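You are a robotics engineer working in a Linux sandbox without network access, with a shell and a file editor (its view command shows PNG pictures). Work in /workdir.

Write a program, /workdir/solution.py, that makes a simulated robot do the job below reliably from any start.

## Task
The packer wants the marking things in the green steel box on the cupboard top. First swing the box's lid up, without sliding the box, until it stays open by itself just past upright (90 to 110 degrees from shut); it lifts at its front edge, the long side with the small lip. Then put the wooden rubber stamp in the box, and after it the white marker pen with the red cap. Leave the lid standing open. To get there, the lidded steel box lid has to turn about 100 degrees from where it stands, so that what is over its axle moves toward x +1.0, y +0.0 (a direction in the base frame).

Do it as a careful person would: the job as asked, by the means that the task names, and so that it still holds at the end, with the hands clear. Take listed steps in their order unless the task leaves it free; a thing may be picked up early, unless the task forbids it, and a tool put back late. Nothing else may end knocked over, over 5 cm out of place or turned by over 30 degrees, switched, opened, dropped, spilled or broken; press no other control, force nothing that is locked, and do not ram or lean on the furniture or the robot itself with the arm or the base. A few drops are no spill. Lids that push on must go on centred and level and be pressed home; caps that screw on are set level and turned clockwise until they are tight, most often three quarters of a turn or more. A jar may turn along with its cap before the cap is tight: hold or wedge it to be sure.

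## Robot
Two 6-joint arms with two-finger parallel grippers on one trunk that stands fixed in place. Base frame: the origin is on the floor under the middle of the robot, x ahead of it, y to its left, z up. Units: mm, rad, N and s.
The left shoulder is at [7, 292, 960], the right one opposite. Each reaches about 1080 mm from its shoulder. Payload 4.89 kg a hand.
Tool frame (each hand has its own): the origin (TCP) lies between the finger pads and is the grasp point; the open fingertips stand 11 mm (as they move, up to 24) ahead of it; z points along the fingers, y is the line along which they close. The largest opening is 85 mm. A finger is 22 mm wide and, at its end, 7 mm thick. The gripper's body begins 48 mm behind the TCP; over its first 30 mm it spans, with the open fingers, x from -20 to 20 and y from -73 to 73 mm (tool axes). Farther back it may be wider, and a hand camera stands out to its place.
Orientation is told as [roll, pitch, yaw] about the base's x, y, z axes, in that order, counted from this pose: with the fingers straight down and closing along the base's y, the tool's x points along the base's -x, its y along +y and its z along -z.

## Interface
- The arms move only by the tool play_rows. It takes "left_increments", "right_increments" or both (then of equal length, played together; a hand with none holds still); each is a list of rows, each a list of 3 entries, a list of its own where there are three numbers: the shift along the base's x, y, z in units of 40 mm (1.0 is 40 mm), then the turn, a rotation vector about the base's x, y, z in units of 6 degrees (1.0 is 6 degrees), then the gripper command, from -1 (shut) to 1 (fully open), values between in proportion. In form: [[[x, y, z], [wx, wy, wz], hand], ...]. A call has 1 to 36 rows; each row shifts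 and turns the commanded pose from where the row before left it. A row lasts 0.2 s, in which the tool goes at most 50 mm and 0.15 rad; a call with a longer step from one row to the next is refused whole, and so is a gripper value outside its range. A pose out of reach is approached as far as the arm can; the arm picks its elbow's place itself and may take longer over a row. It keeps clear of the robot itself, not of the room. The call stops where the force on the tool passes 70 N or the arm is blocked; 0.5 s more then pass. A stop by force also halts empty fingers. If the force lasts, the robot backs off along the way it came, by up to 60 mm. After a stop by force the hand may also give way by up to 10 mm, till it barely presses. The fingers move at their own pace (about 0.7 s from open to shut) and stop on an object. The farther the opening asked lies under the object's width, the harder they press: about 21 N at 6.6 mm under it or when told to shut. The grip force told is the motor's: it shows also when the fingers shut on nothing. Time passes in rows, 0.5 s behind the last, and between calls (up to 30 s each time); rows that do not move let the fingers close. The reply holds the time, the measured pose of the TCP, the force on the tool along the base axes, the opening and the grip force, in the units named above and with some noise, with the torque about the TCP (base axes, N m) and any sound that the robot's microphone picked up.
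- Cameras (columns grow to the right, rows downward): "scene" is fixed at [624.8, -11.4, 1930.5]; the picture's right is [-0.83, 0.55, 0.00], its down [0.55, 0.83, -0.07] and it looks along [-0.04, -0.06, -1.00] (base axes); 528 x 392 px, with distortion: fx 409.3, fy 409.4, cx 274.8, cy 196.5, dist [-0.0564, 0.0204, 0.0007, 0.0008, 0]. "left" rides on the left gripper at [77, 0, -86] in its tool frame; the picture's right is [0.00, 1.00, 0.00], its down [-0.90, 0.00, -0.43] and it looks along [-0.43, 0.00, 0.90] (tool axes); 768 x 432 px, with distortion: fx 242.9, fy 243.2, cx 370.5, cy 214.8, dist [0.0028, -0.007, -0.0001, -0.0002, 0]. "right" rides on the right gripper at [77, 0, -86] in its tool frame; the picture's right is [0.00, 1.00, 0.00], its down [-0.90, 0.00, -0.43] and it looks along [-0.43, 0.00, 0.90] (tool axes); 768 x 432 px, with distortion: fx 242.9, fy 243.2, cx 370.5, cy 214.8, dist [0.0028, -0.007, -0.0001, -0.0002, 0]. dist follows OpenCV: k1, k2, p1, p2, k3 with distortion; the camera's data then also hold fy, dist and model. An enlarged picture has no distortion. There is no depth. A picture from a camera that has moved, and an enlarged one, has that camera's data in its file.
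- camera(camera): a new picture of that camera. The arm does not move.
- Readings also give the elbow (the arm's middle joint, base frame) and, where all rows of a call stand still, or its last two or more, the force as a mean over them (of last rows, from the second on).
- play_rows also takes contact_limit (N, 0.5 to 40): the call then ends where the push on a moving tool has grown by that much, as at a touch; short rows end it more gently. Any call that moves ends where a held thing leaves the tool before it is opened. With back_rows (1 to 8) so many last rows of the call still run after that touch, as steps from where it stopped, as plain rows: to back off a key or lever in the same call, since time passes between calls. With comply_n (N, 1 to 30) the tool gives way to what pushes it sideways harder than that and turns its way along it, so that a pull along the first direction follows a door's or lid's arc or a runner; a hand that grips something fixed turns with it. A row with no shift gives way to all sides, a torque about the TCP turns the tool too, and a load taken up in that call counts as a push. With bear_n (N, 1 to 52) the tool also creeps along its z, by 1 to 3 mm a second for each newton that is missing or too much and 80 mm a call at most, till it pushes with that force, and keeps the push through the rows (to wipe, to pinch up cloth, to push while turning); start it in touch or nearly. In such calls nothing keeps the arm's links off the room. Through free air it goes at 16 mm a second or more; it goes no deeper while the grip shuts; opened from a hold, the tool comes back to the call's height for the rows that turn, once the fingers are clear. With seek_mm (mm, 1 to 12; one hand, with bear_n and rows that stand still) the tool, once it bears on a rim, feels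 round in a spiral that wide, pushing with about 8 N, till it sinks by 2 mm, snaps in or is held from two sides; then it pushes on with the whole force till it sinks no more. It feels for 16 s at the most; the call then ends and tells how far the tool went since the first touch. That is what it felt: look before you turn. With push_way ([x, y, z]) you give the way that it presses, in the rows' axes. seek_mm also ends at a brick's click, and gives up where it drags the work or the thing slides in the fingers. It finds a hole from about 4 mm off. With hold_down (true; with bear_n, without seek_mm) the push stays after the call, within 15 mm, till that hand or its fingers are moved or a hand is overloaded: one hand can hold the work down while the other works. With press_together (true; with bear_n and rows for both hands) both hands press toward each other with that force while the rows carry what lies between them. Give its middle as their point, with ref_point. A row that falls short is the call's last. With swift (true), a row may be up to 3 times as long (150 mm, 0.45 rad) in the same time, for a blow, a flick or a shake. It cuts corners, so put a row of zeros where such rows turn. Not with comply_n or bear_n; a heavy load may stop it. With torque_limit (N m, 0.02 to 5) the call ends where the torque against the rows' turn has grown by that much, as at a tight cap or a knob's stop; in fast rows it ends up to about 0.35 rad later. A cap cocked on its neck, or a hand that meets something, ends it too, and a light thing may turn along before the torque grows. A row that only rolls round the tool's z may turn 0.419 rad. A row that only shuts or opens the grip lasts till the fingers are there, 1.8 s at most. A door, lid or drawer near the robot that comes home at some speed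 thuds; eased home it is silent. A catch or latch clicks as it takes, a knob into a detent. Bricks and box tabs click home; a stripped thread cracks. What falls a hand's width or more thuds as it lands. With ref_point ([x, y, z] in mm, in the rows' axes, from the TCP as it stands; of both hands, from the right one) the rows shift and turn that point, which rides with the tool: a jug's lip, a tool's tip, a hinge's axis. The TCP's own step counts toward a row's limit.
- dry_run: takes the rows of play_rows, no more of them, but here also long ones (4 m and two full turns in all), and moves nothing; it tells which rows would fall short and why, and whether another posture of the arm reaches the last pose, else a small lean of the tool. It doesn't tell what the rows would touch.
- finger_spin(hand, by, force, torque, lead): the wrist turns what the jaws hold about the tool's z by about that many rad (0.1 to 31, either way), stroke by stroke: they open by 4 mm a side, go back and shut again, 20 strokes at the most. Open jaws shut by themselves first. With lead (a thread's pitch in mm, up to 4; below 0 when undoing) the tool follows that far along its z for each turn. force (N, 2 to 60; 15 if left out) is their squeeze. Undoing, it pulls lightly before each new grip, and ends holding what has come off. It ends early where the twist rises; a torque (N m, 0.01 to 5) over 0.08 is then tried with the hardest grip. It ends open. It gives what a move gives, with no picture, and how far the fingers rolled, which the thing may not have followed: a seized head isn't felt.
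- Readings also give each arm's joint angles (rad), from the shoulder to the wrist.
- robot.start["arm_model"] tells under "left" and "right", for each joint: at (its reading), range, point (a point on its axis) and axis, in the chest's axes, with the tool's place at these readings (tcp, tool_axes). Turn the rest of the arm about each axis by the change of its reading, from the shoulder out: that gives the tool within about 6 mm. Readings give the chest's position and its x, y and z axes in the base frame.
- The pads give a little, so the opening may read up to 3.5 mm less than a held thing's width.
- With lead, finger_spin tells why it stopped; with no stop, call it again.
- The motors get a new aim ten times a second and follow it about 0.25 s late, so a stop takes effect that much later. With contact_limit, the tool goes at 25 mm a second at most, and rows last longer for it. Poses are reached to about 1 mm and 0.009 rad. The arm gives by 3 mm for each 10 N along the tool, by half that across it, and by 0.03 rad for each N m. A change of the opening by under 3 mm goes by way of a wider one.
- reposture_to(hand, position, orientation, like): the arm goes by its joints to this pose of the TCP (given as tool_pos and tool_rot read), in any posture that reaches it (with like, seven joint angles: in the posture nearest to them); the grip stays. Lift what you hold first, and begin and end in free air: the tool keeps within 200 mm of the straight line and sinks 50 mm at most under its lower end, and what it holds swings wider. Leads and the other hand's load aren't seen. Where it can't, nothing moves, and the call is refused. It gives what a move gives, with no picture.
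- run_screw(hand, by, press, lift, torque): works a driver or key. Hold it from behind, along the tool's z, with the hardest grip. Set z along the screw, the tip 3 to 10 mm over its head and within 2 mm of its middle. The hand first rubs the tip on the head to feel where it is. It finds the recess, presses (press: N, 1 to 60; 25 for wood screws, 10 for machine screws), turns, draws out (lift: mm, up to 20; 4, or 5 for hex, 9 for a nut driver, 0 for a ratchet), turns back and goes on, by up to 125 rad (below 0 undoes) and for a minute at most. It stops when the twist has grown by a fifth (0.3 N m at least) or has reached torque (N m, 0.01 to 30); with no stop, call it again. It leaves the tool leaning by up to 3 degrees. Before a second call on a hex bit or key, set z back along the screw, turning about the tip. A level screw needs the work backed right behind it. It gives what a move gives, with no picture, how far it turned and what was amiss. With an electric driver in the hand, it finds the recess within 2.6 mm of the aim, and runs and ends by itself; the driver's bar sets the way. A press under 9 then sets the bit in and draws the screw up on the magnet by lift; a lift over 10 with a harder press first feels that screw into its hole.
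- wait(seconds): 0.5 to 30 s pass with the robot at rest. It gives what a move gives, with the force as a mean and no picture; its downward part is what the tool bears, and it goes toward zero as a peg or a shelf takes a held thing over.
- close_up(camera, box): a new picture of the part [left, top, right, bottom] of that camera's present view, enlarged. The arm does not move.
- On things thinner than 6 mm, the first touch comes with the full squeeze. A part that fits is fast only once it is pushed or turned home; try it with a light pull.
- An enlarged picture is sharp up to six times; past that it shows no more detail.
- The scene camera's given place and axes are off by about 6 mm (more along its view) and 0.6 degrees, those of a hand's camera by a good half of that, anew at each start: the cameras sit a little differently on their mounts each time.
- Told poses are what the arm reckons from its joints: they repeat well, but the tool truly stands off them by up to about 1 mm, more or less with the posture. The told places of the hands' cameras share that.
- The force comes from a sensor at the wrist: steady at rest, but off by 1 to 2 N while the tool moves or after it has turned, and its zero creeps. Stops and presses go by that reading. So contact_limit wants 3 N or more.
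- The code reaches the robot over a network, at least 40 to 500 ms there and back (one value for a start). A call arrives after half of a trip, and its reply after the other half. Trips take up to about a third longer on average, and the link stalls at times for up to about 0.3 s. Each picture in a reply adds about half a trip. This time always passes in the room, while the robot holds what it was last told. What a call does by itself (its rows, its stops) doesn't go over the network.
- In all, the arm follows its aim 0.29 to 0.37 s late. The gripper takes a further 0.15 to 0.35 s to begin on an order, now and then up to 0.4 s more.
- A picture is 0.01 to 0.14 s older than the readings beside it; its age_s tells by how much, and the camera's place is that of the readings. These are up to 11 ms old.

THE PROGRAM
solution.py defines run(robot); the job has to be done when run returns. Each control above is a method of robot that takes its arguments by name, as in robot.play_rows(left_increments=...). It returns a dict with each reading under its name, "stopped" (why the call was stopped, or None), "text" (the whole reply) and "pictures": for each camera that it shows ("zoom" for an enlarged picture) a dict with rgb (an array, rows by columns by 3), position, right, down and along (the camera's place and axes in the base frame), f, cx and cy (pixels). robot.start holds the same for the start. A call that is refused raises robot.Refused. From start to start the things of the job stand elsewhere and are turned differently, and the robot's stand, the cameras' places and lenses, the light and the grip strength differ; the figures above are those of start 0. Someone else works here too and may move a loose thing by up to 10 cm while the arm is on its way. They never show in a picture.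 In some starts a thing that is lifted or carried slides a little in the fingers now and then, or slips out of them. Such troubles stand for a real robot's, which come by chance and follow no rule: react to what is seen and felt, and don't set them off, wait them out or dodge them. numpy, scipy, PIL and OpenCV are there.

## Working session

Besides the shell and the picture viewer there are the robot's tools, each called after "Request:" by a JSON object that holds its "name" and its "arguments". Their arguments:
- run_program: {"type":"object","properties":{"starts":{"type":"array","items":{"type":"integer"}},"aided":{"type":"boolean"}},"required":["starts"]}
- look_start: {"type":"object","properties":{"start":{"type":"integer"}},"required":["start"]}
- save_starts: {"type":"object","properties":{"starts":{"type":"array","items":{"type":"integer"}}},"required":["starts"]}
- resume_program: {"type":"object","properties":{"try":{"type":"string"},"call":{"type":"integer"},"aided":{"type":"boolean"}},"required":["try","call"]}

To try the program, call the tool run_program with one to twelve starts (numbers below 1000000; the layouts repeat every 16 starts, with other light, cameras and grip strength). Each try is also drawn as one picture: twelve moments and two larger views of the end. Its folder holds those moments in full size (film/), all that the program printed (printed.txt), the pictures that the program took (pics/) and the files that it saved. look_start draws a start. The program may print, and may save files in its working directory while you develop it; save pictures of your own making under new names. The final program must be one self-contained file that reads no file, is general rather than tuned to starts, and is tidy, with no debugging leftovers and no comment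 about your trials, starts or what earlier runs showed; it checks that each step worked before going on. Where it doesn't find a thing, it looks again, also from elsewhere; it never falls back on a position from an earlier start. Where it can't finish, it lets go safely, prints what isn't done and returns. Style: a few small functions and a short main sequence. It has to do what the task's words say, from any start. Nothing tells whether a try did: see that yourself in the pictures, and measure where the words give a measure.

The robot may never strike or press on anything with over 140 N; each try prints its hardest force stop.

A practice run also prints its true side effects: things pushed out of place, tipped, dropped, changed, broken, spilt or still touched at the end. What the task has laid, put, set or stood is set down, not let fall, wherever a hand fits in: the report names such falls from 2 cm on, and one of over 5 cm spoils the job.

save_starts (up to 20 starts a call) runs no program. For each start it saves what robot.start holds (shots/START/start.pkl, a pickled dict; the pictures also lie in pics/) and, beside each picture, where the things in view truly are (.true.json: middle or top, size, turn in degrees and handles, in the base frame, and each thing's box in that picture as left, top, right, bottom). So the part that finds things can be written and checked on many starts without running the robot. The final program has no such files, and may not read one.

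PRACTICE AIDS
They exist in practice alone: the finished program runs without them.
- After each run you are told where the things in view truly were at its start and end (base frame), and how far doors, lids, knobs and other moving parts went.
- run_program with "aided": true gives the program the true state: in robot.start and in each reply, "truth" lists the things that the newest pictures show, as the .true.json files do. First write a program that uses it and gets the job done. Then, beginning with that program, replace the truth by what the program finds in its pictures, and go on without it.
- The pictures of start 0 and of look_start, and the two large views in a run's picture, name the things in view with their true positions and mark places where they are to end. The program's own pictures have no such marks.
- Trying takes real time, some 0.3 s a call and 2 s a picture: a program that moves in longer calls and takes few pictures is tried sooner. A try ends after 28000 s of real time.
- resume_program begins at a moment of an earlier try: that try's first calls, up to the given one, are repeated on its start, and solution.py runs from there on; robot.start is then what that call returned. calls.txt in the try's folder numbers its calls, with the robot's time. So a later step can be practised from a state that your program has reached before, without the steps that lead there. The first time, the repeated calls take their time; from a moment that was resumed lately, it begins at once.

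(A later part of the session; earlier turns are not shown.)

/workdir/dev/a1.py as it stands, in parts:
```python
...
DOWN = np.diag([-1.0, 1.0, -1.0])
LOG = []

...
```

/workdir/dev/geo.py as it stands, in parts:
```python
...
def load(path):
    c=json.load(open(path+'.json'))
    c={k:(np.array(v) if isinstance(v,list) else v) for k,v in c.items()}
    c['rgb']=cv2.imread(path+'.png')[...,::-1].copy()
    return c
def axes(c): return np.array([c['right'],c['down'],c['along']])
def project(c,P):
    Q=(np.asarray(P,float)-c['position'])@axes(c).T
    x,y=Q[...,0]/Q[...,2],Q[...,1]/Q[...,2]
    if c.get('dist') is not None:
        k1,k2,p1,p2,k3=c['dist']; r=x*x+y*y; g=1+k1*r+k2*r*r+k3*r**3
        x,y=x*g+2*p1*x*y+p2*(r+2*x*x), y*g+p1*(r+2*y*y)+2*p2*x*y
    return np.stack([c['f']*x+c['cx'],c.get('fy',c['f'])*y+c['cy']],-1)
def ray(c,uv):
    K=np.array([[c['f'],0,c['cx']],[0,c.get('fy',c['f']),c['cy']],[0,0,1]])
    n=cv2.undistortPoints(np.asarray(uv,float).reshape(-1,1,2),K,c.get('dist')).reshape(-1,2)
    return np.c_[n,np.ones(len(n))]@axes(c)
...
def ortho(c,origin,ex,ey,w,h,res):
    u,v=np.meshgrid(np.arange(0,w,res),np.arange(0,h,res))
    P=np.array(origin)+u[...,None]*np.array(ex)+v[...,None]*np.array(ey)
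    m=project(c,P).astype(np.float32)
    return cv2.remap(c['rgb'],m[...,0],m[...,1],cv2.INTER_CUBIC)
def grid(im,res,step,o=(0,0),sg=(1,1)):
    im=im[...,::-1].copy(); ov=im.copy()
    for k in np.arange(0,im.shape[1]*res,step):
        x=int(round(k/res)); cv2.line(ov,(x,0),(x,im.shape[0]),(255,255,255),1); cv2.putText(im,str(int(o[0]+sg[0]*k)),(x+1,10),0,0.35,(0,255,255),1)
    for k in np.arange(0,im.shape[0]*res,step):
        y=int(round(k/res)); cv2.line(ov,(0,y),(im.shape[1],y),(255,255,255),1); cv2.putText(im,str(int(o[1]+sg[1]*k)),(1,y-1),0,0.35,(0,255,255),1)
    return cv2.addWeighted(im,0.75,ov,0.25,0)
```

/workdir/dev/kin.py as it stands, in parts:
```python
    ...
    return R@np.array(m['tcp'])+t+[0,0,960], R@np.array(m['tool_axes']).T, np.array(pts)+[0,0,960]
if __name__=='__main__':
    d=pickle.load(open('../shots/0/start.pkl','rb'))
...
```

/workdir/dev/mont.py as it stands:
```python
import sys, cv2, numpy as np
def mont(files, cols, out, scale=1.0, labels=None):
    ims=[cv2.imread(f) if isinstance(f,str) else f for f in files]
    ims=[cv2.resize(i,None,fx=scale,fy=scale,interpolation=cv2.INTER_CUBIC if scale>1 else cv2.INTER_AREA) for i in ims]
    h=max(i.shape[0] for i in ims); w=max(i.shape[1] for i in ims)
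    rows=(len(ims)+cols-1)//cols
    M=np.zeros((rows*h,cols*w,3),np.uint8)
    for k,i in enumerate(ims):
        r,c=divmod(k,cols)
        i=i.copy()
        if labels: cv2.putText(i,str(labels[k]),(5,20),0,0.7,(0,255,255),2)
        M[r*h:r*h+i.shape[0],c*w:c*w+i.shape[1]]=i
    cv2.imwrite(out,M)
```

Request:
{"name": "run_program", "arguments": {"starts": [6], "aided": true}}

```text
start 6: the program ran to its end; ended at 165 s after 87 calls; force stops 0; side effects: none; picture: runs/011_start6/film.png
truly, at the start (base frame, mm): lidded steel box lid middle [798.0, 0.0, 926.0], turned to -0.0 degrees (shut 0.0, open 105.0); rubber stamp middle [936.0, -45.0, 889.0], turned -114.0 degrees; marker pen middle [800.0, 240.0, 859.0], turned -180.0 degrees
truly, at the end (base frame, mm): lidded steel box lid middle [930.0, 0.0, 984.0], turned to 105.0 degrees (shut 0.0, open 105.0); rubber stamp middle [801.0, -65.0, 893.0], turned -133.0 degrees; cash box top [800.0, 0.0, 854.0], turned -90.0 degrees; marker pen middle [782.0, 37.0, 863.0], turned 120.0 degrees
truly, parts that move: lidded steel box lid turns from 0 (shut) to 105 (open) degrees: -0 at the start, -0 to 105 on the way, 105 at the end; kitchen scale tare button slides from 0 (shut) to 2 (open) mm: -0 at the start, -0 to -0 on the way, -0 at the end; spray bottle trigger turns from 0 (shut) to 20 (open) degrees: -0 at the start, -0 to -0 on the way, -0 at the end; right packing cupboard door turns from 0 (shut) to 108 (open) degrees: 0 at the start, 0 to 0 on the way, 0 at the end; left packing cupboard door turns from 0 (shut) to 108 (open) degrees: 0 at the start, 0 to 0 on the way, 0 at the end
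 f [0.2, -0.1, -0.4] ["stopped in row 11 (right hand): the force on the tool changed by as much as was asked; the commanded pose now lies on the row's line, as far along as the tool got"]
      ~ rubber stamp [801.0, -66.0, 918.0] -132.0 -> [801.0, -65.0, 893.0] -132.0 0 [854.0, 932.0]
down [ 0.5  0.2 -0.1]
right 122.5 aim [800. -65. 923.] err [0. 0. 0.] w 52.6 0.0 f [0.1, -0.2, -0.7] 
right 124.5 aim [ 800.  -65. 1013.] err [ 0.1  0.  -0.1] w 52.6 0.1 f [-0.2, 0.1, -1.0] 
right 125.8 aim [ 797.  -30. 1064.] err [-0.3 -0.2  0.2] w 52.6 0.0 f [0.1, -0.2, -0.9] 
right 129.7 aim [ 450. -330. 1180.] err [-0.7 -0.1 -1.3] w 52.6 0.1 f [0.6, -0.3, -0.8] 
left 132.4 aim [ 766.  228. 1087.] err [ 0.4 -0.5  0.2] w 85.3 0.1 f [0.9, -1.4, -0.6] 
left 134.9 aim [800. 240. 945.] err [0.1 0.2 0. ] w 50.4 0.0 f [1.3, -1.3, -0.8] 
left 136.8 aim [800. 240. 900.] err [-0.3  0.1 -0.1] w 50.4 0.0 f [0.8, -1.0, -0.5] 
left 138.7 aim [800. 240. 875.] err [ 0.1 -0.2  0.2] w 50.4 0.0 f [0.0, -0.4, -0.6] 
left 141.2 aim [800. 240. 875.] err [0. 0. 0.] w 16.6 25.8 f [0.1, -0.2, -0.4] 
left 143.4 aim [800. 240. 955.] err [-0.1  0.  -0.4] w 16.6 26.0 f [0.4, -0.1, -1.4] 
      ~ marker pen [800.0, 242.0, 859.0] -180.0 -> [800.0, 242.0, 938.0] -180.0 1 [929.0, 948.0]
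left 146.2 aim [780. 240. 955.] err [0.4 0.2 0. ] w 16.6 25.7 f [-0.1, 0.4, -0.1] 
      ~ marker pen [800.0, 242.0, 938.0] -180.0 -> [781.0, 242.0, 939.0] 120.0 1 [929.0, 948.0]
left 148.9 aim [780.  35. 955.] err [-0.4 -0.4 -0.1] w 16.6 25.8 f [0.0, 0.8, -0.8] 
      ~ marker pen [781.0, 242.0, 939.0] 120.0 -> [781.0, 36.0, 939.0] 120.0 1 [929.0, 948.0]
left 151.0 aim [780.  35. 904.] err [ 0.4 -0.4 -0.2] w 16.6 25.8 f [0.1, 0.4, -0.3] 
      ~ marker pen [781.0, 36.0, 939.0] 120.0 -> [782.0, 36.0, 888.0] 120.0 1 [878.0, 897.0]
left 153.9 aim [780.  35. 871.] err [ 0.6 -0.6  8.4] w 16.6 25.5 f [-0.4, 0.0, 0.2] ["stopped in row 10 (left hand): the force on the tool changed by as much as was asked; the commanded pose now lies on the row's line, as far along as the tool got"]
      ~ marker pen [782.0, 36.0, 888.0] 120.0 -> [782.0, 36.0, 863.0] 120.0 1 [854.0, 873.0]
down [ 0.6 -0.6  0.4]
left 155.6 aim [781.  34. 879.] err [0.6 0.8 0. ] w 40.3 0.1 f [-0.8, 0.6, -0.1] 
left 157.6 aim [781.  35. 969.] err [-1.1  0.2  0.2] w 40.3 0.1 f [-0.5, 0.6, 0.0] 
left 160.4 aim [ 797.   30. 1064.] err [0.2 0.1 0.5] w 40.3 0.1 f [-0.6, -0.3, -0.8] 
left 164.2 aim [ 450.  330. 1180.] err [ 0.4 -0.5 -0.8] w 40.3 0.1 f [0.3, -0.3, -0.5]
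```

```bash
cd /workdir; sed -i "s/^LOG = \[\]/LOG = []\nimport builtins\nTR = open('trace.txt', 'w')\ndef print(*a): builtins.print(*a, file=TR, flush=True)/" dev/a1.py; cp dev/a1.py solution.py
```

```text
(no output)
```

Request:
{"name": "run_program", "arguments": {"starts": [16,17,18,19,20,21,23,24], "aided": true}}

```text
start 16: the program ran to its end; ended at 141 s after 69 calls; force stops 0; side effects: none; picture: runs/012_start16/film.png
truly, at the start (base frame, mm): lidded steel box lid middle [798.0, -50.0, 926.0], turned to -0.0 degrees (shut 0.0, open 105.0); rubber stamp middle [853.0, -327.0, 889.0], turned -103.0 degrees; marker pen middle [800.0, 190.0, 859.0], turned -180.0 degrees
truly, at the end (base frame, mm): lidded steel box lid middle [930.0, -50.0, 984.0], turned to 105.0 degrees (shut 0.0, open 105.0); rubber stamp middle [800.0, -115.0, 893.0], turned -110.0 degrees; cash box top [800.0, -50.0, 854.0], turned -90.0 degrees; marker pen middle [781.0, -14.0, 863.0], turned 120.0 degrees
truly, parts that move: lidded steel box lid turns from 0 (shut) to 105 (open) degrees: -0 at the start, -0 to 105 on the way, 105 at the end; kitchen scale tare button slides from 0 (shut) to 2 (open) mm: -0 at the start, -0 to -0 on the way, -0 at the end; spray bottle trigger turns from 0 (shut) to 20 (open) degrees: -0 at the start, -0 to -0 on the way, -0 at the end; right packing cupboard door turns from 0 (shut) to 108 (open) degrees: 0 at the start, 0 to 0 on the way, 0 at the end; left packing cupboard door turns from 0 (shut) to 108 (open) degrees: 0 at the start, 0 to 0 on the way, 0 at the end

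start 17: the program ran to its end; ended at 129 s after 69 calls; force stops 0; side effects: none; picture: runs/012_start17/film.png
truly, at the start (base frame, mm): lidded steel box lid middle [798.0, 0.0, 926.0], turned to -0.0 degrees (shut 0.0, open 105.0); rubber stamp middle [764.0, -188.0, 889.0], turned -176.0 degrees; marker pen middle [800.0, 240.0, 859.0], turned -180.0 degrees
truly, at the end (base frame, mm): lidded steel box lid middle [930.0, 0.0, 984.0], turned to 105.0 degrees (shut 0.0, open 105.0); rubber stamp middle [801.0, -65.0, 893.0], turned 166.0 degrees; cash box top [800.0, 0.0, 854.0], turned -90.0 degrees; marker pen middle [781.0, 36.0, 863.0], turned 120.0 degrees
truly, parts that move: lidded steel box lid turns from 0 (shut) to 105 (open) degrees: -0 at the start, -0 to 105 on the way, 105 at the end; kitchen scale tare button slides from 0 (shut) to 2 (open) mm: -0 at the start, -0 to -0 on the way, -0 at the end; spray bottle trigger turns from 0 (shut) to 20 (open) degrees: -0 at the start, -0 to -0 on the way, -0 at the end; right packing cupboard door turns from 0 (shut) to 108 (open) degrees: 0 at the start, 0 to 0 on the way, 0 at the end; left packing cupboard door turns from 0 (shut) to 108 (open) degrees: 0 at the start, 0 to 0 on the way, 0 at the end

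start 18: the program ran to its end; ended at 109 s after 69 calls; force stops 0; side effects: none; picture: runs/012_start18/film.png
truly, at the start (base frame, mm): lidded steel box lid middle [798.0, -50.0, 926.0], turned to -0.0 degrees (shut 0.0, open 105.0); rubber stamp middle [865.0, -329.0, 889.0], turned -92.0 degrees; marker pen middle [800.0, 190.0, 859.0], turned 180.0 degrees
truly, at the end (base frame, mm): lidded steel box lid middle [930.0, -50.0, 984.0], turned to 105.0 degrees (shut 0.0, open 105.0); rubber stamp middle [800.0, -114.0, 893.0], turned -99.0 degrees; cash box top [800.0, -50.0, 854.0], turned -90.0 degrees; marker pen middle [781.0, -14.0, 863.0], turned 120.0 degrees
truly, parts that move: lidded steel box lid turns from 0 (shut) to 105 (open) degrees: -0 at the start, -0 to 105 on the way, 105 at the end; kitchen scale tare button slides from 0 (shut) to 2 (open) mm: -0 at the start, -0 to -0 on the way, -0 at the end; spray bottle trigger turns from 0 (shut) to 20 (open) degrees: -0 at the start, -0 to -0 on the way, -0 at the end; right packing cupboard door turns from 0 (shut) to 108 (open) degrees: 0 at the start, 0 to 0 on the way, 0 at the end; left packing cupboard door turns from 0 (shut) to 108 (open) degrees: 0 at the start, 0 to 0 on the way, 0 at the end

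start 19: the program ran to its end; ended at 113 s after 69 calls; force stops 0; side effects: none; picture: runs/012_start19/film.png
truly, at the start (base frame, mm): lidded steel box lid middle [848.0, 50.0, 926.0], turned to -0.0 degrees (shut 0.0, open 105.0); rubber stamp middle [826.0, -153.0, 889.0], turned -157.0 degrees; marker pen middle [850.0, 290.0, 859.0], turned -180.0 degrees
truly, at the end (base frame, mm): lidded steel box lid middle [980.0, 50.0, 984.0], turned to 105.0 degrees (shut 0.0, open 105.0); rubber stamp middle [849.0, -15.0, 893.0], turned -176.0 degrees; cash box top [850.0, 50.0, 854.0], turned -90.0 degrees; marker pen middle [831.0, 86.0, 863.0], turned 120.0 degrees
truly, parts that move: lidded steel box lid turns from 0 (shut) to 105 (open) degrees: -0 at the start, -0 to 105 on the way, 105 at the end; kitchen scale tare button slides from 0 (shut) to 2 (open) mm: -0 at the start, -0 to -0 on the way, -0 at the end; spray bottle trigger turns from 0 (shut) to 20 (open) degrees: -0 at the start, -0 to -0 on the way, -0 at the end; right packing cupboard door turns from 0 (shut) to 108 (open) degrees: 0 at the start, 0 to 0 on the way, 0 at the end; left packing cupboard door turns from 0 (shut) to 108 (open) degrees: 0 at the start, 0 to 0 on the way, 0 at the end

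start 20: the program ran to its end; ended at 115 s after 69 calls; force stops 0; side effects: none; picture: runs/012_start20/film.png
truly, at the start (base frame, mm): lidded steel box lid middle [848.0, -50.0, 926.0], turned to -0.0 degrees (shut 0.0, open 105.0); rubber stamp middle [820.0, -281.0, 889.0], turned -64.0 degrees; marker pen middle [850.0, 190.0, 859.0], turned -180.0 degrees
truly, at the end (base frame, mm): lidded steel box lid middle [980.0, -50.0, 984.0], turned to 105.0 degrees (shut 0.0, open 105.0); rubber stamp middle [850.0, -115.0, 893.0], turned -75.0 degrees; cash box top [850.0, -50.0, 854.0], turned -90.0 degrees; marker pen middle [831.0, -14.0, 863.0], turned 120.0 degrees
truly, parts that move: lidded steel box lid turns from 0 (shut) to 105 (open) degrees: -0 at the start, -0 to 105 on the way, 105 at the end; kitchen scale tare button slides from 0 (shut) to 2 (open) mm: -0 at the start, -0 to -0 on the way, -0 at the end; spray bottle trigger turns from 0 (shut) to 20 (open) degrees: -0 at the start, -0 to -0 on the way, -0 at the end; right packing cupboard door turns from 0 (shut) to 108 (open) degrees: 0 at the start, 0 to 0 on the way, 0 at the end; left packing cupboard door turns from 0 (shut) to 108 (open) degrees: 0 at the start, 0 to 0 on the way, 0 at the end

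start 21: the program ran to its end; ended at 114 s after 69 calls; force stops 0; side effects: none; picture: runs/012_start21/film.png
truly, at the start (base frame, mm): lidded steel box lid middle [748.0, 50.0, 926.0], turned to -0.0 degrees (shut 0.0, open 105.0); rubber stamp middle [802.0, -155.0, 889.0], turned 35.0 degrees; marker pen middle [750.0, 290.0, 859.0], turned 180.0 degrees
truly, at the end (base frame, mm): lidded steel box lid middle [880.0, 50.0, 984.0], turned to 105.0 degrees (shut 0.0, open 105.0); rubber stamp middle [750.0, -15.0, 893.0], turned 13.0 degrees; cash box top [750.0, 50.0, 854.0], turned -90.0 degrees; marker pen middle [732.0, 87.0, 863.0], turned 120.0 degrees; order card middle [738.0, -320.0, 851.0], turned -86.0 degrees
truly, parts that move: lidded steel box lid turns from 0 (shut) to 105 (open) degrees: -0 at the start, -0 to 105 on the way, 105 at the end; kitchen scale tare button slides from 0 (shut) to 2 (open) mm: -0 at the start, -0 to -0 on the way, -0 at the end; spray bottle trigger turns from 0 (shut) to 20 (open) degrees: -0 at the start, -0 to -0 on the way, -0 at the end; right packing cupboard door turns from 0 (shut) to 108 (open) degrees: 0 at the start, 0 to 0 on the way, 0 at the end; left packing cupboard door turns from 0 (shut) to 108 (open) degrees: 0 at the start, 0 to 0 on the way, 0 at the end

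start 23: the program ran to its end; ended at 121 s after 85 calls; force stops 3, the hardest at 80 N; side effects: none; picture: runs/012_start23/film.png
truly, at the start (base frame, mm): lidded steel box lid middle [848.0, 0.0, 926.0], turned to -0.0 degrees (shut 0.0, open 105.0); rubber stamp middle [949.0, -431.0, 889.0], turned -180.0 degrees; marker pen middle [850.0, 240.0, 859.0], turned -180.0 degrees
truly, at the end (base frame, mm): lidded steel box lid middle [980.0, 0.0, 984.0], turned to 105.0 degrees (shut 0.0, open 105.0); rubber stamp middle [850.0, -65.0, 893.0], turned -179.0 degrees; cash box top [850.0, 0.0, 854.0], turned -90.0 degrees; marker pen middle [881.0, 300.0, 859.0], turned 177.0 degrees
truly, parts that move: lidded steel box lid turns from 0 (shut) to 105 (open) degrees: -0 at the start, -0 to 105 on the way, 105 at the end; kitchen scale tare button slides from 0 (shut) to 2 (open) mm: -0 at the start, -0 to -0 on the way, -0 at the end; spray bottle trigger turns from 0 (shut) to 20 (open) degrees: -0 at the start, -0 to -0 on the way, -0 at the end; right packing cupboard door turns from 0 (shut) to 108 (open) degrees: 0 at the start, 0 to 0 on the way, 0 at the end; left packing cupboard door turns from 0 (shut) to 108 (open) degrees: 0 at the start, 0 to 0 on the way, 0 at the end

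start 24: the program ran to its end; ended at 133 s after 80 calls; force stops 0; side effects: none; picture: runs/012_start24/film.png
truly, at the start (base frame, mm): lidded steel box lid middle [798.0, -50.0, 926.0], turned to -0.0 degrees (shut 0.0, open 105.0); rubber stamp middle [957.0, -422.0, 889.0], turned -20.0 degrees; marker pen middle [800.0, 190.0, 859.0], turned 180.0 degrees
truly, at the end (base frame, mm): lidded steel box lid middle [930.0, -50.0, 984.0], turned to 105.0 degrees (shut 0.0, open 105.0); rubber stamp middle [912.0, -544.0, 872.0], turned 75.0 degrees; cash box top [800.0, -50.0, 854.0], turned -90.0 degrees; marker pen middle [779.0, -16.0, 862.0], turned 120.0 degrees
truly, parts that move: lidded steel box lid turns from 0 (shut) to 105 (open) degrees: -0 at the start, -0 to 105 on the way, 105 at the end; kitchen scale tare button slides from 0 (shut) to 2 (open) mm: -0 at the start, -0 to -0 on the way, -0 at the end; spray bottle trigger turns from 0 (shut) to 20 (open) degrees: -0 at the start, -0 to -0 on the way, -0 at the end; right packing cupboard door turns from 0 (shut) to 108 (open) degrees: 0 at the start, 0 to 0 on the way, 0 at the end; left packing cupboard door turns from 0 (shut) to 108 (open) degrees: 0 at the start, 0 to 0 on the way, 0 at the end
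```

```bash
cd /workdir/runs; echo 23; grep -n "" 012_start23/trace.txt | tail -42 | cut -c1-260 | head -24; echo 24;  grep -n "" 012_start24/trace.txt | sed -n 22,62p | cut -c1-250
```

```text
23
25:right 61.6 aim [ 948. -431.  919.] err [-0.1  0.2 -0.9] w 65.2 0.1 f [-0.2, -0.2, -0.3] 
26:right 63.2 aim [ 948. -431.  918.] err [ 0.  -0.1  0.3] w 31.3 43.8 f [-0.3, -0.1, 0.5] 
27:right 65.0 aim [ 948. -431.  999.] err [ 0.2 -0.  -0.4] w 31.3 43.6 f [0.0, -0.3, -1.2] 
28:      ~ rubber stamp [949.0, -431.0, 889.0] -180.0 -> [949.0, -431.0, 969.0] -180.0 0 [930.0, 1008.0]
29:right 66.6 aim [ 849. -431.  999.] err [-0.5  0.5  0.1] w 31.3 43.7 f [0.2, -0.3, -0.7] 
30:      ~ rubber stamp [949.0, -431.0, 969.0] -180.0 -> [849.0, -431.0, 969.0] -179.0 0 [930.0, 1009.0]
31:right 70.3 aim [849. -65. 999.] err [-0.1  0.3  0.4] w 31.3 43.4 f [0.2, -0.5, -0.5] 
32:      ~ rubber stamp [849.0, -431.0, 969.0] -179.0 -> [850.0, -65.0, 970.0] -179.0 0 [931.0, 1009.0]
33:right 71.7 aim [849. -65. 948.] err [-0.2  0.1  0.2] w 31.3 43.8 f [0.1, -0.1, -0.9] 
34:      ~ rubber stamp [850.0, -65.0, 970.0] -179.0 -> [850.0, -65.0, 919.0] -179.0 0 [880.0, 958.0]
35:right 74.5 aim [849. -65. 915.] err [-0.   0.4  7.6] w 31.3 43.5 f [-0.4, 0.1, 1.0] ["stopped in row 11 (right hand): the force on the tool changed by as much as was asked; the commanded pose now lies on the row's line, as far along as the tool got"]
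36:      ~ rubber stamp [850.0, -65.0, 919.0] -179.0 -> [850.0, -65.0, 893.0] -179.0 0 [854.0, 932.0]
37:down [-0.01081458  0.4        -0.37846202]
38:right 75.7 aim [849. -65. 922.] err [0. 0. 0.] w 51.5 0.0 f [-0.3, 0.1, 0.0] 
39:right 77.4 aim [ 849.  -65. 1012.] err [ 0.2 -0.2  0.6] w 51.5 0.0 f [0.1, -0.1, -0.4] 
40:right 78.6 aim [ 847.  -30. 1064.] err [ -0.2 -10.9 -15.5] w 51.5 0.0 f [-0.4, 0.0, 0.1] ['right hand out of reach, approached as far as the arm can: row 2 (row 2: joint 3 at its end (1 is at the shoulder); short by 19.0 mm and 0.052 rad)']
41:right 82.2 aim [ 450. -330. 1180.] err [-0.9  0.7 -1.4] w 51.5 0.1 f [0.3, 0.3, 0.0] 
42:left 84.8 aim [ 816.  229. 1087.] err [ 0.4 -0.5  0.1] w 85.3 0.0 f [-0.8, 1.2, 1.4] 
43:left 86.4 aim [850. 240. 945.] err [0.2 0.7 0.5] w 50.4 0.1 f [-1.1, 0.4, 2.5] 
44:left 87.6 aim [850. 240. 900.] err [ 0.2 -0.5 -0.2] w 50.4 0.1 f [-1.0, 1.0, 1.8] 
45:      ~ marker pen [850.0, 240.0, 859.0] -180.0 -> [879.0, 297.0, 858.0] 179.0 61 [844.0, 872.0]
46:left 89.3 aim [850. 240. 875.] err [-0.2  0.   0.3] w 50.4 0.2 f [0.0, -0.9, 0.3] 
47:      ~ marker pen [879.0, 297.0, 858.0] 179.0 -> [881.0, 300.0, 859.0] 177.0 18 [847.0, 870.0]
48:left 90.9 aim [850. 240. 875.] err [0. 0. 0.] w 0.0 34.5 f [-0.2, -0.8, 0.4] 
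24
22:right 60.0 aim [ 924. -422. 1087.] err [ 0.4 -0.6  0.3] w 85.3 0.1 f [-1.4, -1.6, 2.0] 
23:right 61.8 aim [ 956. -422.  989.] err [-0.  -0.1 -0.6] w 65.2 0.2 f [-0.4, -1.8, 2.0] 
24:right 63.4 aim [ 956. -422.  944.] err [-0.1  0.1  0.3] w 65.2 0.0 f [-0.8, -2.0, 1.8] 
25:right 65.3 aim [ 956. -422.  919.] err [-0.2  0.2 -0.1] w 65.2 0.0 f [0.4, 0.0, -0.2] 
26:right 67.8 aim [ 955. -422.  919.] err [0.  0.  0.2] w 31.3 24.7 f [0.1, 0.0, 0.1] 
27:right 69.8 aim [ 956. -422.  999.] err [-0.3 -0.1 -0.7] w 31.3 24.9 f [0.2, -0.3, -0.7] 
28:      ~ rubber stamp [957.0, -422.0, 889.0] -20.0 -> [957.0, -422.0, 968.0] -20.0 0 [929.0, 1007.0]
29:right 72.1 aim [ 799. -422.  999.] err [24.3 -1.4 -1.7] w 0.0 20.2 f [0.5, -0.1, -0.6] ['stopped in row 7 (right hand): the held thing left the tool; the commanded pose is now the measured one']
30:      ~ rubber stamp [957.0, -422.0, 968.0] -20.0 -> [912.0, -544.0, 872.0] 75.0 108 [831.0, 914.0]
31:right 73.8 aim [ 823. -423.  997.] err [0.9 1.8 1.7] w 60.8 0.1 f [0.4, -0.2, 0.0] 
32:right 75.1 aim [ 824. -422. 1039.] err [-0.2 -0.2  0.3] w 60.8 0.0 f [0.0, -0.1, -0.6] 
33:right 76.8 aim [ 878. -551. 1087.] err [-0.2  0.4  0.5] w 85.3 0.0 f [-0.1, 0.5, 0.1] 
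34:LYING {'name': 'rubber stamp', 'centre': [912.0, -544.0, 872.0], 'size': [62.0, 32.0, 78.0], 'yaw': 75.0, 'tilt': 108, 'foot_top_z': [831.0, 914.0], 'handles': [[907.0, -564.0, 866.0]]}
35:right 80.3 aim [ 797.  -80. 1064.] err [-0.2 -0.7 -1.3] w 85.3 0.1 f [-0.3, -0.3, -0.2] 
36:right 84.0 aim [ 450. -330. 1180.] err [-0.7 -0.2  0.1] w 85.3 0.0 f [-0.1, -0.8, -0.1] 
37:left 86.8 aim [ 766.  175. 1087.] err [ 0.4 -0.9  0. ] w 85.3 0.2 f [-0.2, -1.3, 0.6] 
38:left 88.8 aim [800. 190. 945.] err [0.  0.3 0. ] w 50.4 0.1 f [0.0, -0.6, 0.6] 
39:left 90.4 aim [800. 190. 900.] err [ 0.1  0.3 -0.2] w 50.4 0.0 f [-0.6, -0.9, 0.3] 
40:left 92.3 aim [800. 190. 875.] err [ 0.   0.3 -0.2] w 50.4 0.0 f [0.0, -0.1, -0.5] 
41:left 94.3 aim [800. 190. 875.] err [0.  0.  0.2] w 16.9 25.5 f [-0.1, 0.4, -0.3] 
42:left 96.6 aim [800. 190. 955.] err [-0.6 -0.5  0.3] w 0.0 20.0 f [-0.3, 0.9, -0.9] 
43:      ~ marker pen [800.0, 191.0, 859.0] -180.0 -> [807.0, 155.0, 858.0] -163.0 151 [844.0, 872.0]
44:left 97.5 aim [780. 190. 955.] err [19.4 -0.5  0.1] w 0.0 20.0 f [-0.3, 0.9, -1.5] ['stopped in row 1 (left hand): the held thing left the tool; the commanded pose is now the measured one']
45:left 99.3 aim [799. 190. 955.] err [0.  0.  0.1] w 60.5 0.0 f [-0.4, 0.7, -1.0] 
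46:left 100.6 aim [799. 190. 995.] err [ 0.  -0.2 -0.6] w 60.5 0.0 f [-0.1, 1.3, -1.3] 
47:left 102.1 aim [ 772.  138. 1087.] err [ 0.2 -0.1  0.5] w 85.3 0.0 f [0.2, 0.1, -0.2] 
48:left 104.3 aim [807. 154. 944.] err [-0.3  0.   0.6] w 50.4 0.1 f [-0.3, 0.4, -0.3] 
49:left 105.9 aim [807. 154. 899.] err [-0.1  0.2 -0.2] w 50.4 0.0 f [-0.7, -0.3, -0.1] 
50:left 107.7 aim [807. 154. 874.] err [ 0.   0.  -0.6] w 50.4 0.1 f [0.0, -0.2, -1.0] 
51:left 110.2 aim [807. 154. 873.] err [0.  0.  0.1] w 16.9 24.8 f [0.0, 0.2, -0.9] 
52:left 112.4 aim [807. 154. 954.] err [0.  0.1 0.5] w 16.9 25.5 f [-0.4, 0.0, -0.7] 
53:      ~ marker pen [808.0, 153.0, 858.0] -163.0 -> [808.0, 153.0, 939.0] -163.0 147 [925.0, 953.0]
54:left 115.5 aim [780. 154. 954.] err [-0.9 -0.2  0.4] w 16.9 25.1 f [2.5, 1.9, -0.7] 
55:      ~ marker pen [808.0, 153.0, 939.0] -163.0 -> [779.0, 153.0, 939.0] 120.0 147 [925.0, 953.0]
56:left 117.8 aim [780. -15. 954.] err [-0.9 -0.3 -0.4] w 16.6 24.8 f [2.0, 1.3, -0.5] 
57:      ~ marker pen [779.0, 153.0, 939.0] 120.0 -> [779.0, -16.0, 937.0] 120.0 146 [923.0, 950.0]
58:left 119.7 aim [780. -15. 903.] err [ 0.9  0.3 -0.3] w 16.6 25.1 f [1.8, 1.3, 0.1] 
59:      ~ marker pen [779.0, -16.0, 937.0] 120.0 -> [781.0, -15.0, 886.0] 120.0 146 [872.0, 899.0]
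60:left 122.6 aim [780. -15. 870.] err [-0.3 -0.1  8.8] w 16.6 24.5 f [1.2, 0.0, 0.1] ["stopped in row 11 (left hand): the force on the tool changed by as much as was asked; the commanded pose now lies on the row's line, as far along as the tool got"
61:      ~ marker pen [781.0, -15.0, 886.0] 120.0 -> [779.0, -16.0, 862.0] 120.0 146 [848.0, 876.0]
62:down [-0.3 -0.1  0.8]
```

```bash
cd /workdir/dev; python3 -c "
from mont import *
import pickle
A=[];N=[]
for r,tags in (('012_start23',('marker pen_hover','marker pen_pre','marker pen_at')),('012_start24',('rubber stamp_hover','rubber stamp_pre','rubber stamp_at','rubber stamp_shut'))):
    L=[e for e in pickle.load(open('../runs/%s/log.pkl'%r,'rb')) if e['tag'] in tags]
    for e in L[:6]: A.append(e['pic']['rgb'][...,::-1].copy()); N.append(e['tag'])
mont(A,3,'m0.png',0.75,N)
"
```

```text
(no output)
```

View /workdir/dev/m0.png

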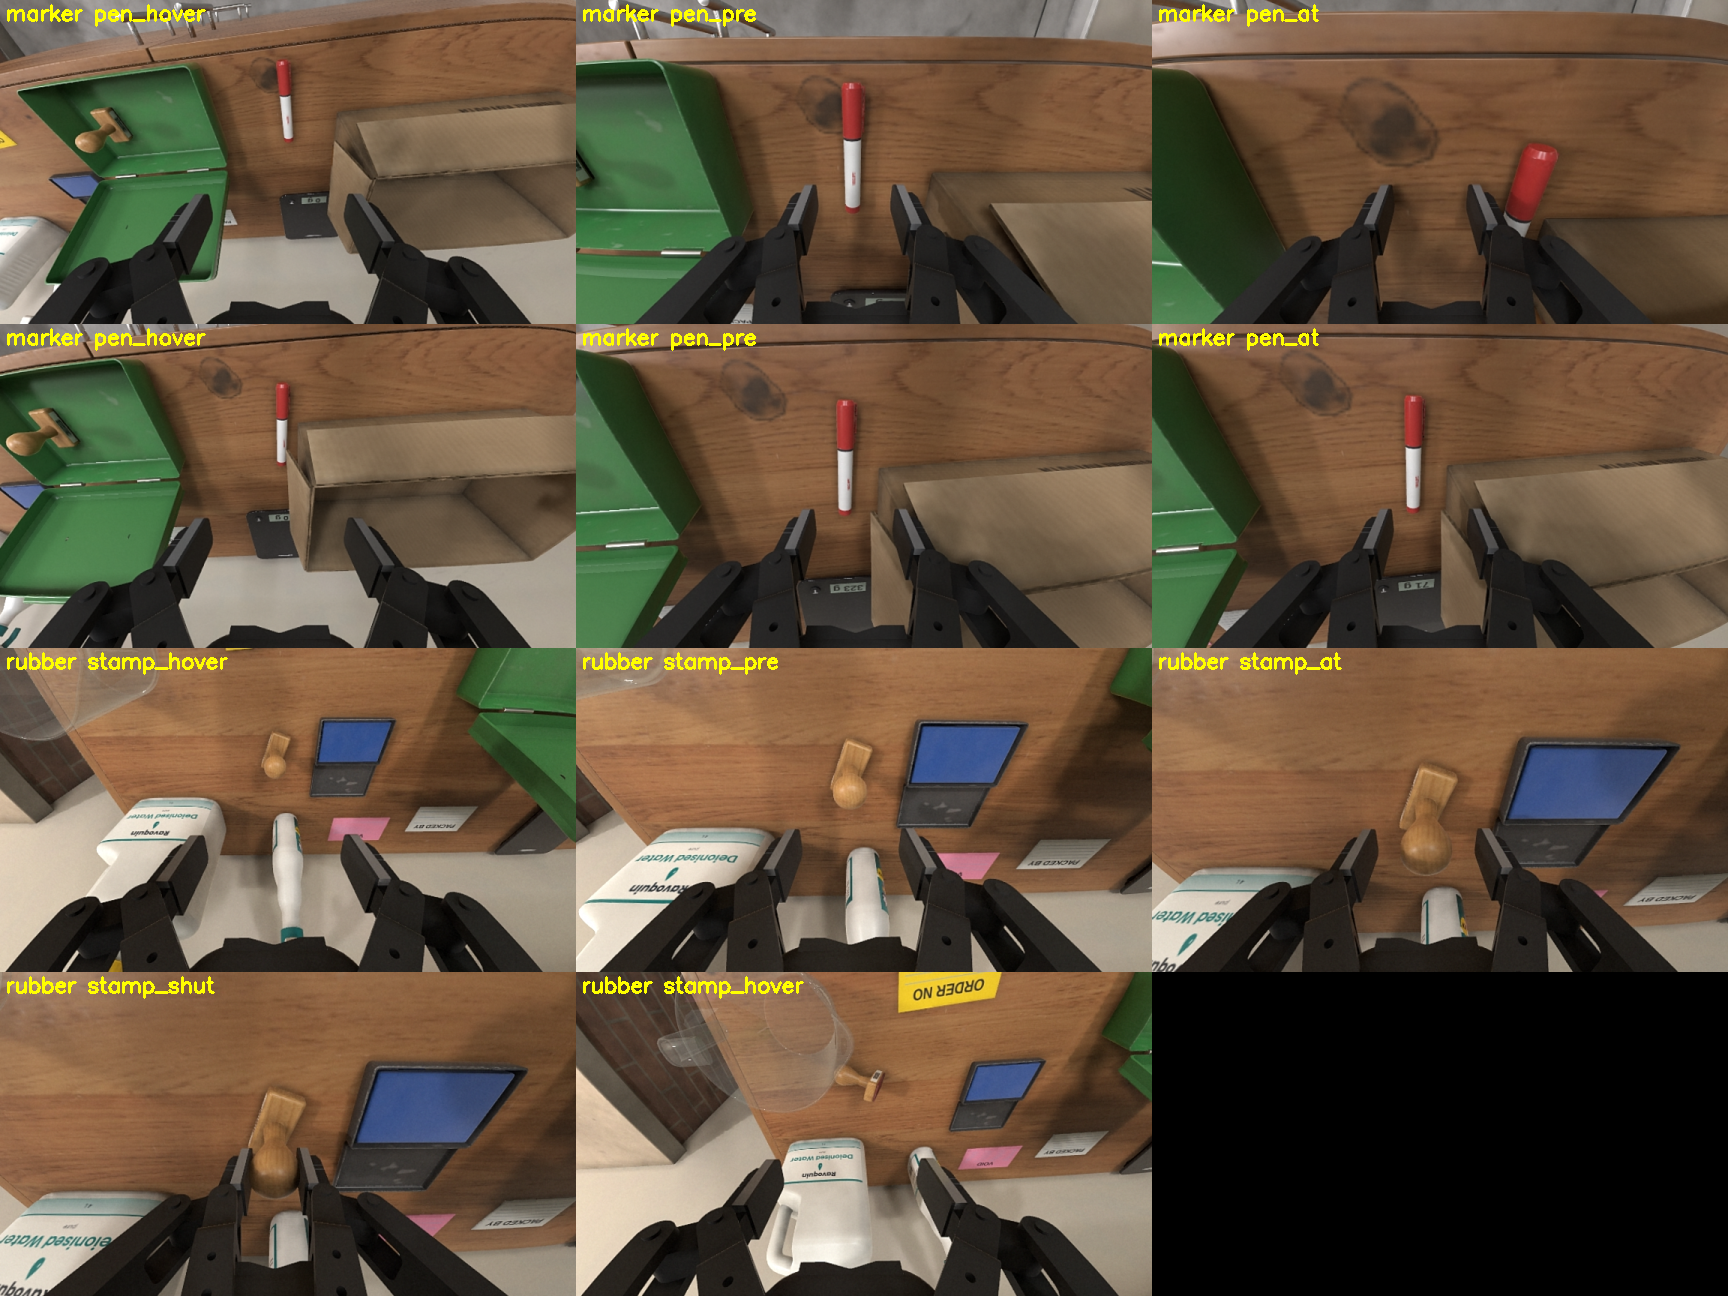

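```bash
cd /workdir/dev; cat > data.py <<'E'
import pickle,glob,numpy as np
def logs(pat='*'):
    for f in sorted(glob.glob('/workdir/runs/%s/log.pkl'%pat)):
        yield f.split('/')[-2], pickle.load(open(f,'rb'))
def boxc(e):
    return np.array(e['truth']['lidded steel box lid']['pivot'])-[86,0,54]
E
python3 -c "
from geo import *
from mont import *
from data import *
A=[]
c=load('../runs/002_start0/pics/023_left')
A.append(grid(ortho(c,[853,-277,940],[0,-1,0],[0,0,-1],100,100,0.25),0.25,10,(50,90),(-1,-1)))
c=load('../runs/002_start0/pics/011_left')
A.append(grid(ortho(c,[880,240,859],[0,-1,0],[-1,0,0],100,160,0.4),0.4,10,(50,80),(-1,-1)))
L=dict(logs('012_start24'))['012_start24']
e=[e for e in L if e['tag']=='rubber stamp_hover'][1]
A.append(grid(ortho(e['pic'],[962,-494,868],[0,-1,0],[-1,0,0],100,100,0.25),0.25,10,(50,50),(-1,-1)))
e=[e for e in L if e['tag']=='box_front'][0]
A.append(e['pic']['rgb'][...,::-1][:400,150:550].copy())
for t in ('box_top','box_side','box_near','open_top'):
    e=[e for e in L if e['tag']==t][0]
    A.append(e['pic']['rgb'][...,::-1][:400,170:570].copy())
mont(A,4,'m0.png')
"
```

```text
(no output)
```

View /workdir/dev/m0.png

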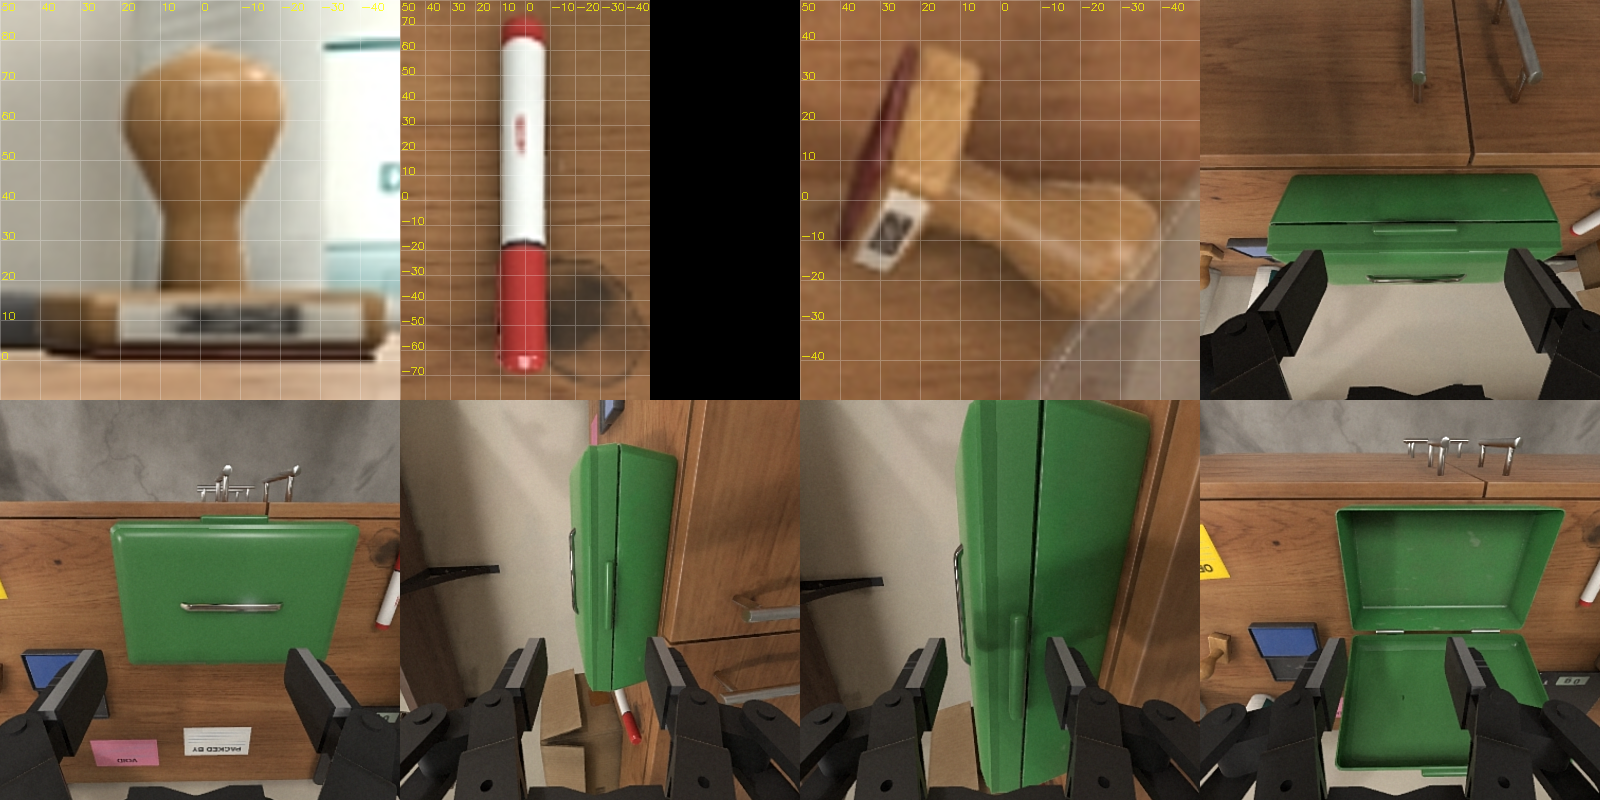

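```bash
cd /workdir/dev; cat > fitbox.py <<'E'
from geo import *
from data import *
from scipy.optimize import least_squares
from scipy.spatial.transform import Rotation as Rot
def ring(hx,hy,r,z):
    a=np.radians(np.arange(0,91,22.5)); q=np.c_[hx-r+r*np.cos(a),hy-r+r*np.sin(a),np.full(len(a),z)]
    return np.concatenate([q*[sx,sy,1] for sx in (1,-1) for sy in (1,-1)])
def parts(m):
    body=np.r_[ring(m[0],m[1],m[2],0),ring(m[3],m[4],m[5],53)]
    lid=np.r_[ring(m[3],m[4],m[5],54.5),ring(m[3]-m[6],m[4]-m[6],m[5],m[7]),ring(m[3]-m[8],m[4]-m[8],m[5],m[9])]
    lip=np.array([[x,y,z] for x in (-91,-83) for y in (-35,35) for z in (56,64)])
    return body,lid,lip
def green(rgb):
    f=rgb.astype(np.float32)+3
    return (np.log(f[...,1]/np.maximum(f[...,0],f[...,2]))>0.16)&(f[...,1]>20)
def edge(c):
    m=green(c['rgb']).astype(np.uint8)
    m=cv2.morphologyEx(m,cv2.MORPH_CLOSE,np.ones((3,3)))
    cs,_=cv2.findContours(m,cv2.RETR_EXTERNAL,cv2.CHAIN_APPROX_NONE)
    p=max(cs,key=cv2.contourArea)[:,0].astype(float)
    p=p[np.linspace(0,len(p)-1,120).astype(int)]
    d=ray(c,p)@axes(c).T
    return d[:,:2]/d[:,2:]
def resid(c,E,P,corr):
    out=[]
    for part in P:
        Q=(part-c['position'])@axes(c).T
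        Q=Rot.from_rotvec(np.radians(corr[3:])).apply(Q-corr[:3])
        q=Q[:,:2]/Q[:,2:]
        h=q[cv2.convexHull(q.astype(np.float32),returnPoints=False)[:,0]]
        t=np.roll(h,-1,0)-h; n=np.c_[t[:,1],-t[:,0]]/np.linalg.norm(t,axis=1)[:,None]
        out.append((E@n.T-(h*n).sum(1)).max(1))
    return np.min(out,0)*c['f']+0.5
if __name__=='__main__':
    groups=[]
    for name,L in logs('01[12]*'):
        for side in ('left','right'):
            V=[]
            for e in L:
                if e['side']==side and e['tag'] in ('survey','box_top','box_front','box_side','open_top'):
                    V.append((e['pic'],edge(e['pic']),boxc(e),e['truth']['lidded steel box lid']['now']))
            if len(V)>2: groups.append((name,side,V))
    def R(m,V,corr):
        b,l,p=parts(m); o=[]
        for c,E,ctr,ang in V:
            S=Rot.from_euler('y',ang,degrees=True); H=np.array([86,0,54])
            o.append(resid(c,E,[b+ctr,S.apply(l-H)+H+ctr,S.apply(p-H)+H+ctr],corr))
        return np.concatenate(o)
    m=np.array([77,116,8,85,124,8,3,77,12,84.]); C=[np.zeros(6) for g in groups]
    for it in range(5):
        C=[least_squares(lambda x:np.r_[R(m,g[2],x),x/[3,3,3,.3,.3,.3]*.5],c0,loss='cauchy',f_scale=1.,diff_step=None).x for g,c0 in zip(groups,C)]
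        s=least_squares(lambda m:np.concatenate([R(m,g[2],c) for g,c in zip(groups,C)]),m,loss='cauchy'); m=s.x
        print(m.round(1),np.median(abs(s.fun)))
    for g,c in zip(groups,C): print(g[0],g[1],c.round(2))
E
time python3 fitbox.py
```

```text
[ 76.2 115.6  -0.   84.4 125.6   7.5   1.8  73.7   7.2  79. ] 0.7149600526527758
[ 76.  115.6   0.   84.2 125.7   7.5   1.8  73.9   7.3  79.1] 0.6730815157317653
[ 75.8 115.6  -0.   84.1 125.6   7.6   1.8  74.2   7.4  79.3] 0.6714269939747985
[ 75.6 115.6  -0.   84.  125.6   7.4   1.9  74.6   7.5  79.4] 0.6638244864754921
[ 75.5 115.6   0.   84.  125.5   7.5   1.9  74.7   7.4  79.4] 0.6582623528273596
011_start6 left [-0.4  -1.85 -5.56  0.4   0.14 -0.04]
012_start16 right [ 2.26 -5.41 -1.38  1.03  0.32  0.47]
012_start17 left [ 2.15  0.27 -5.01  0.16 -0.01 -0.28]
012_start18 right [-1.68 -5.01  3.9   1.04  0.09 -0.2 ]
012_start19 left [ 1.9  -1.79  4.87  0.78  0.35  0.18]
012_start20 right [ 4.97 -4.26 -3.62  0.83  0.06  0.1 ]
012_start21 left [5.03 0.64 0.39 0.23 0.48 0.32]
012_start23 left [ 1.16 -2.38  3.34  0.67  0.18 -0.07]
012_start24 right [ 0.86  0.69  4.79  0.69 -0.87 -0.23]
real	0m25.301s
user	0m32.272s
sys	0m0.310s
```

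```bash
cd /workdir/dev; cat > t1.py <<'E'
from fitbox import *
from mont import *
m=np.array([75.5,115.6,0.,84.,125.5,7.5,1.9,74.7,7.4,79.4]); corr=np.array([2.26,-5.41,-1.38,1.03,0.32,0.47])
L=dict(logs('012_start16'))['012_start16']; A=[]
for e in L:
    if e['side']=='right' and e['tag'] in ('box_top','box_front','box_side','open_top'):
        c=dict(e['pic']); b,l,p=parts(m); ctr=boxc(e); S=Rot.from_euler('y',e['truth']['lidded steel box lid']['now'],degrees=True); H=np.array([86,0,54])
        Ax=axes(c); c['position']=c['position']+corr[:3]@Ax; Ax=Rot.from_rotvec(np.radians(corr[3:])).as_matrix()@Ax; c['right'],c['down'],c['along']=Ax
        im=cv2.resize(c['rgb'][...,::-1],None,fx=2.5,fy=2.5,interpolation=cv2.INTER_CUBIC); allp=[]
        for P in [b+ctr,S.apply(l-H)+H+ctr,S.apply(p-H)+H+ctr]:
            q=(project(c,P)+.5)*2.5-.5; allp.append(q)
            cv2.polylines(im,[(cv2.convexHull(q.astype(np.float32))*8).astype(np.int32)],True,(255,0,255),1,cv2.LINE_AA,3)
        allp=np.concatenate(allp); x0,y0=np.maximum(allp.min(0)-15,0).astype(int); x1,y1=(allp.max(0)+15).astype(int)
        A.append(im[y0:y1,x0:x1])
mont([np.r_[A[0][:,:640],A[1][:,:640]] if min(A[0].shape[1],A[1].shape[1])>=640 else A[0],A[2],A[3]],3,'m0.png')
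E
python3 t1.py
```

```text
(no output)
```

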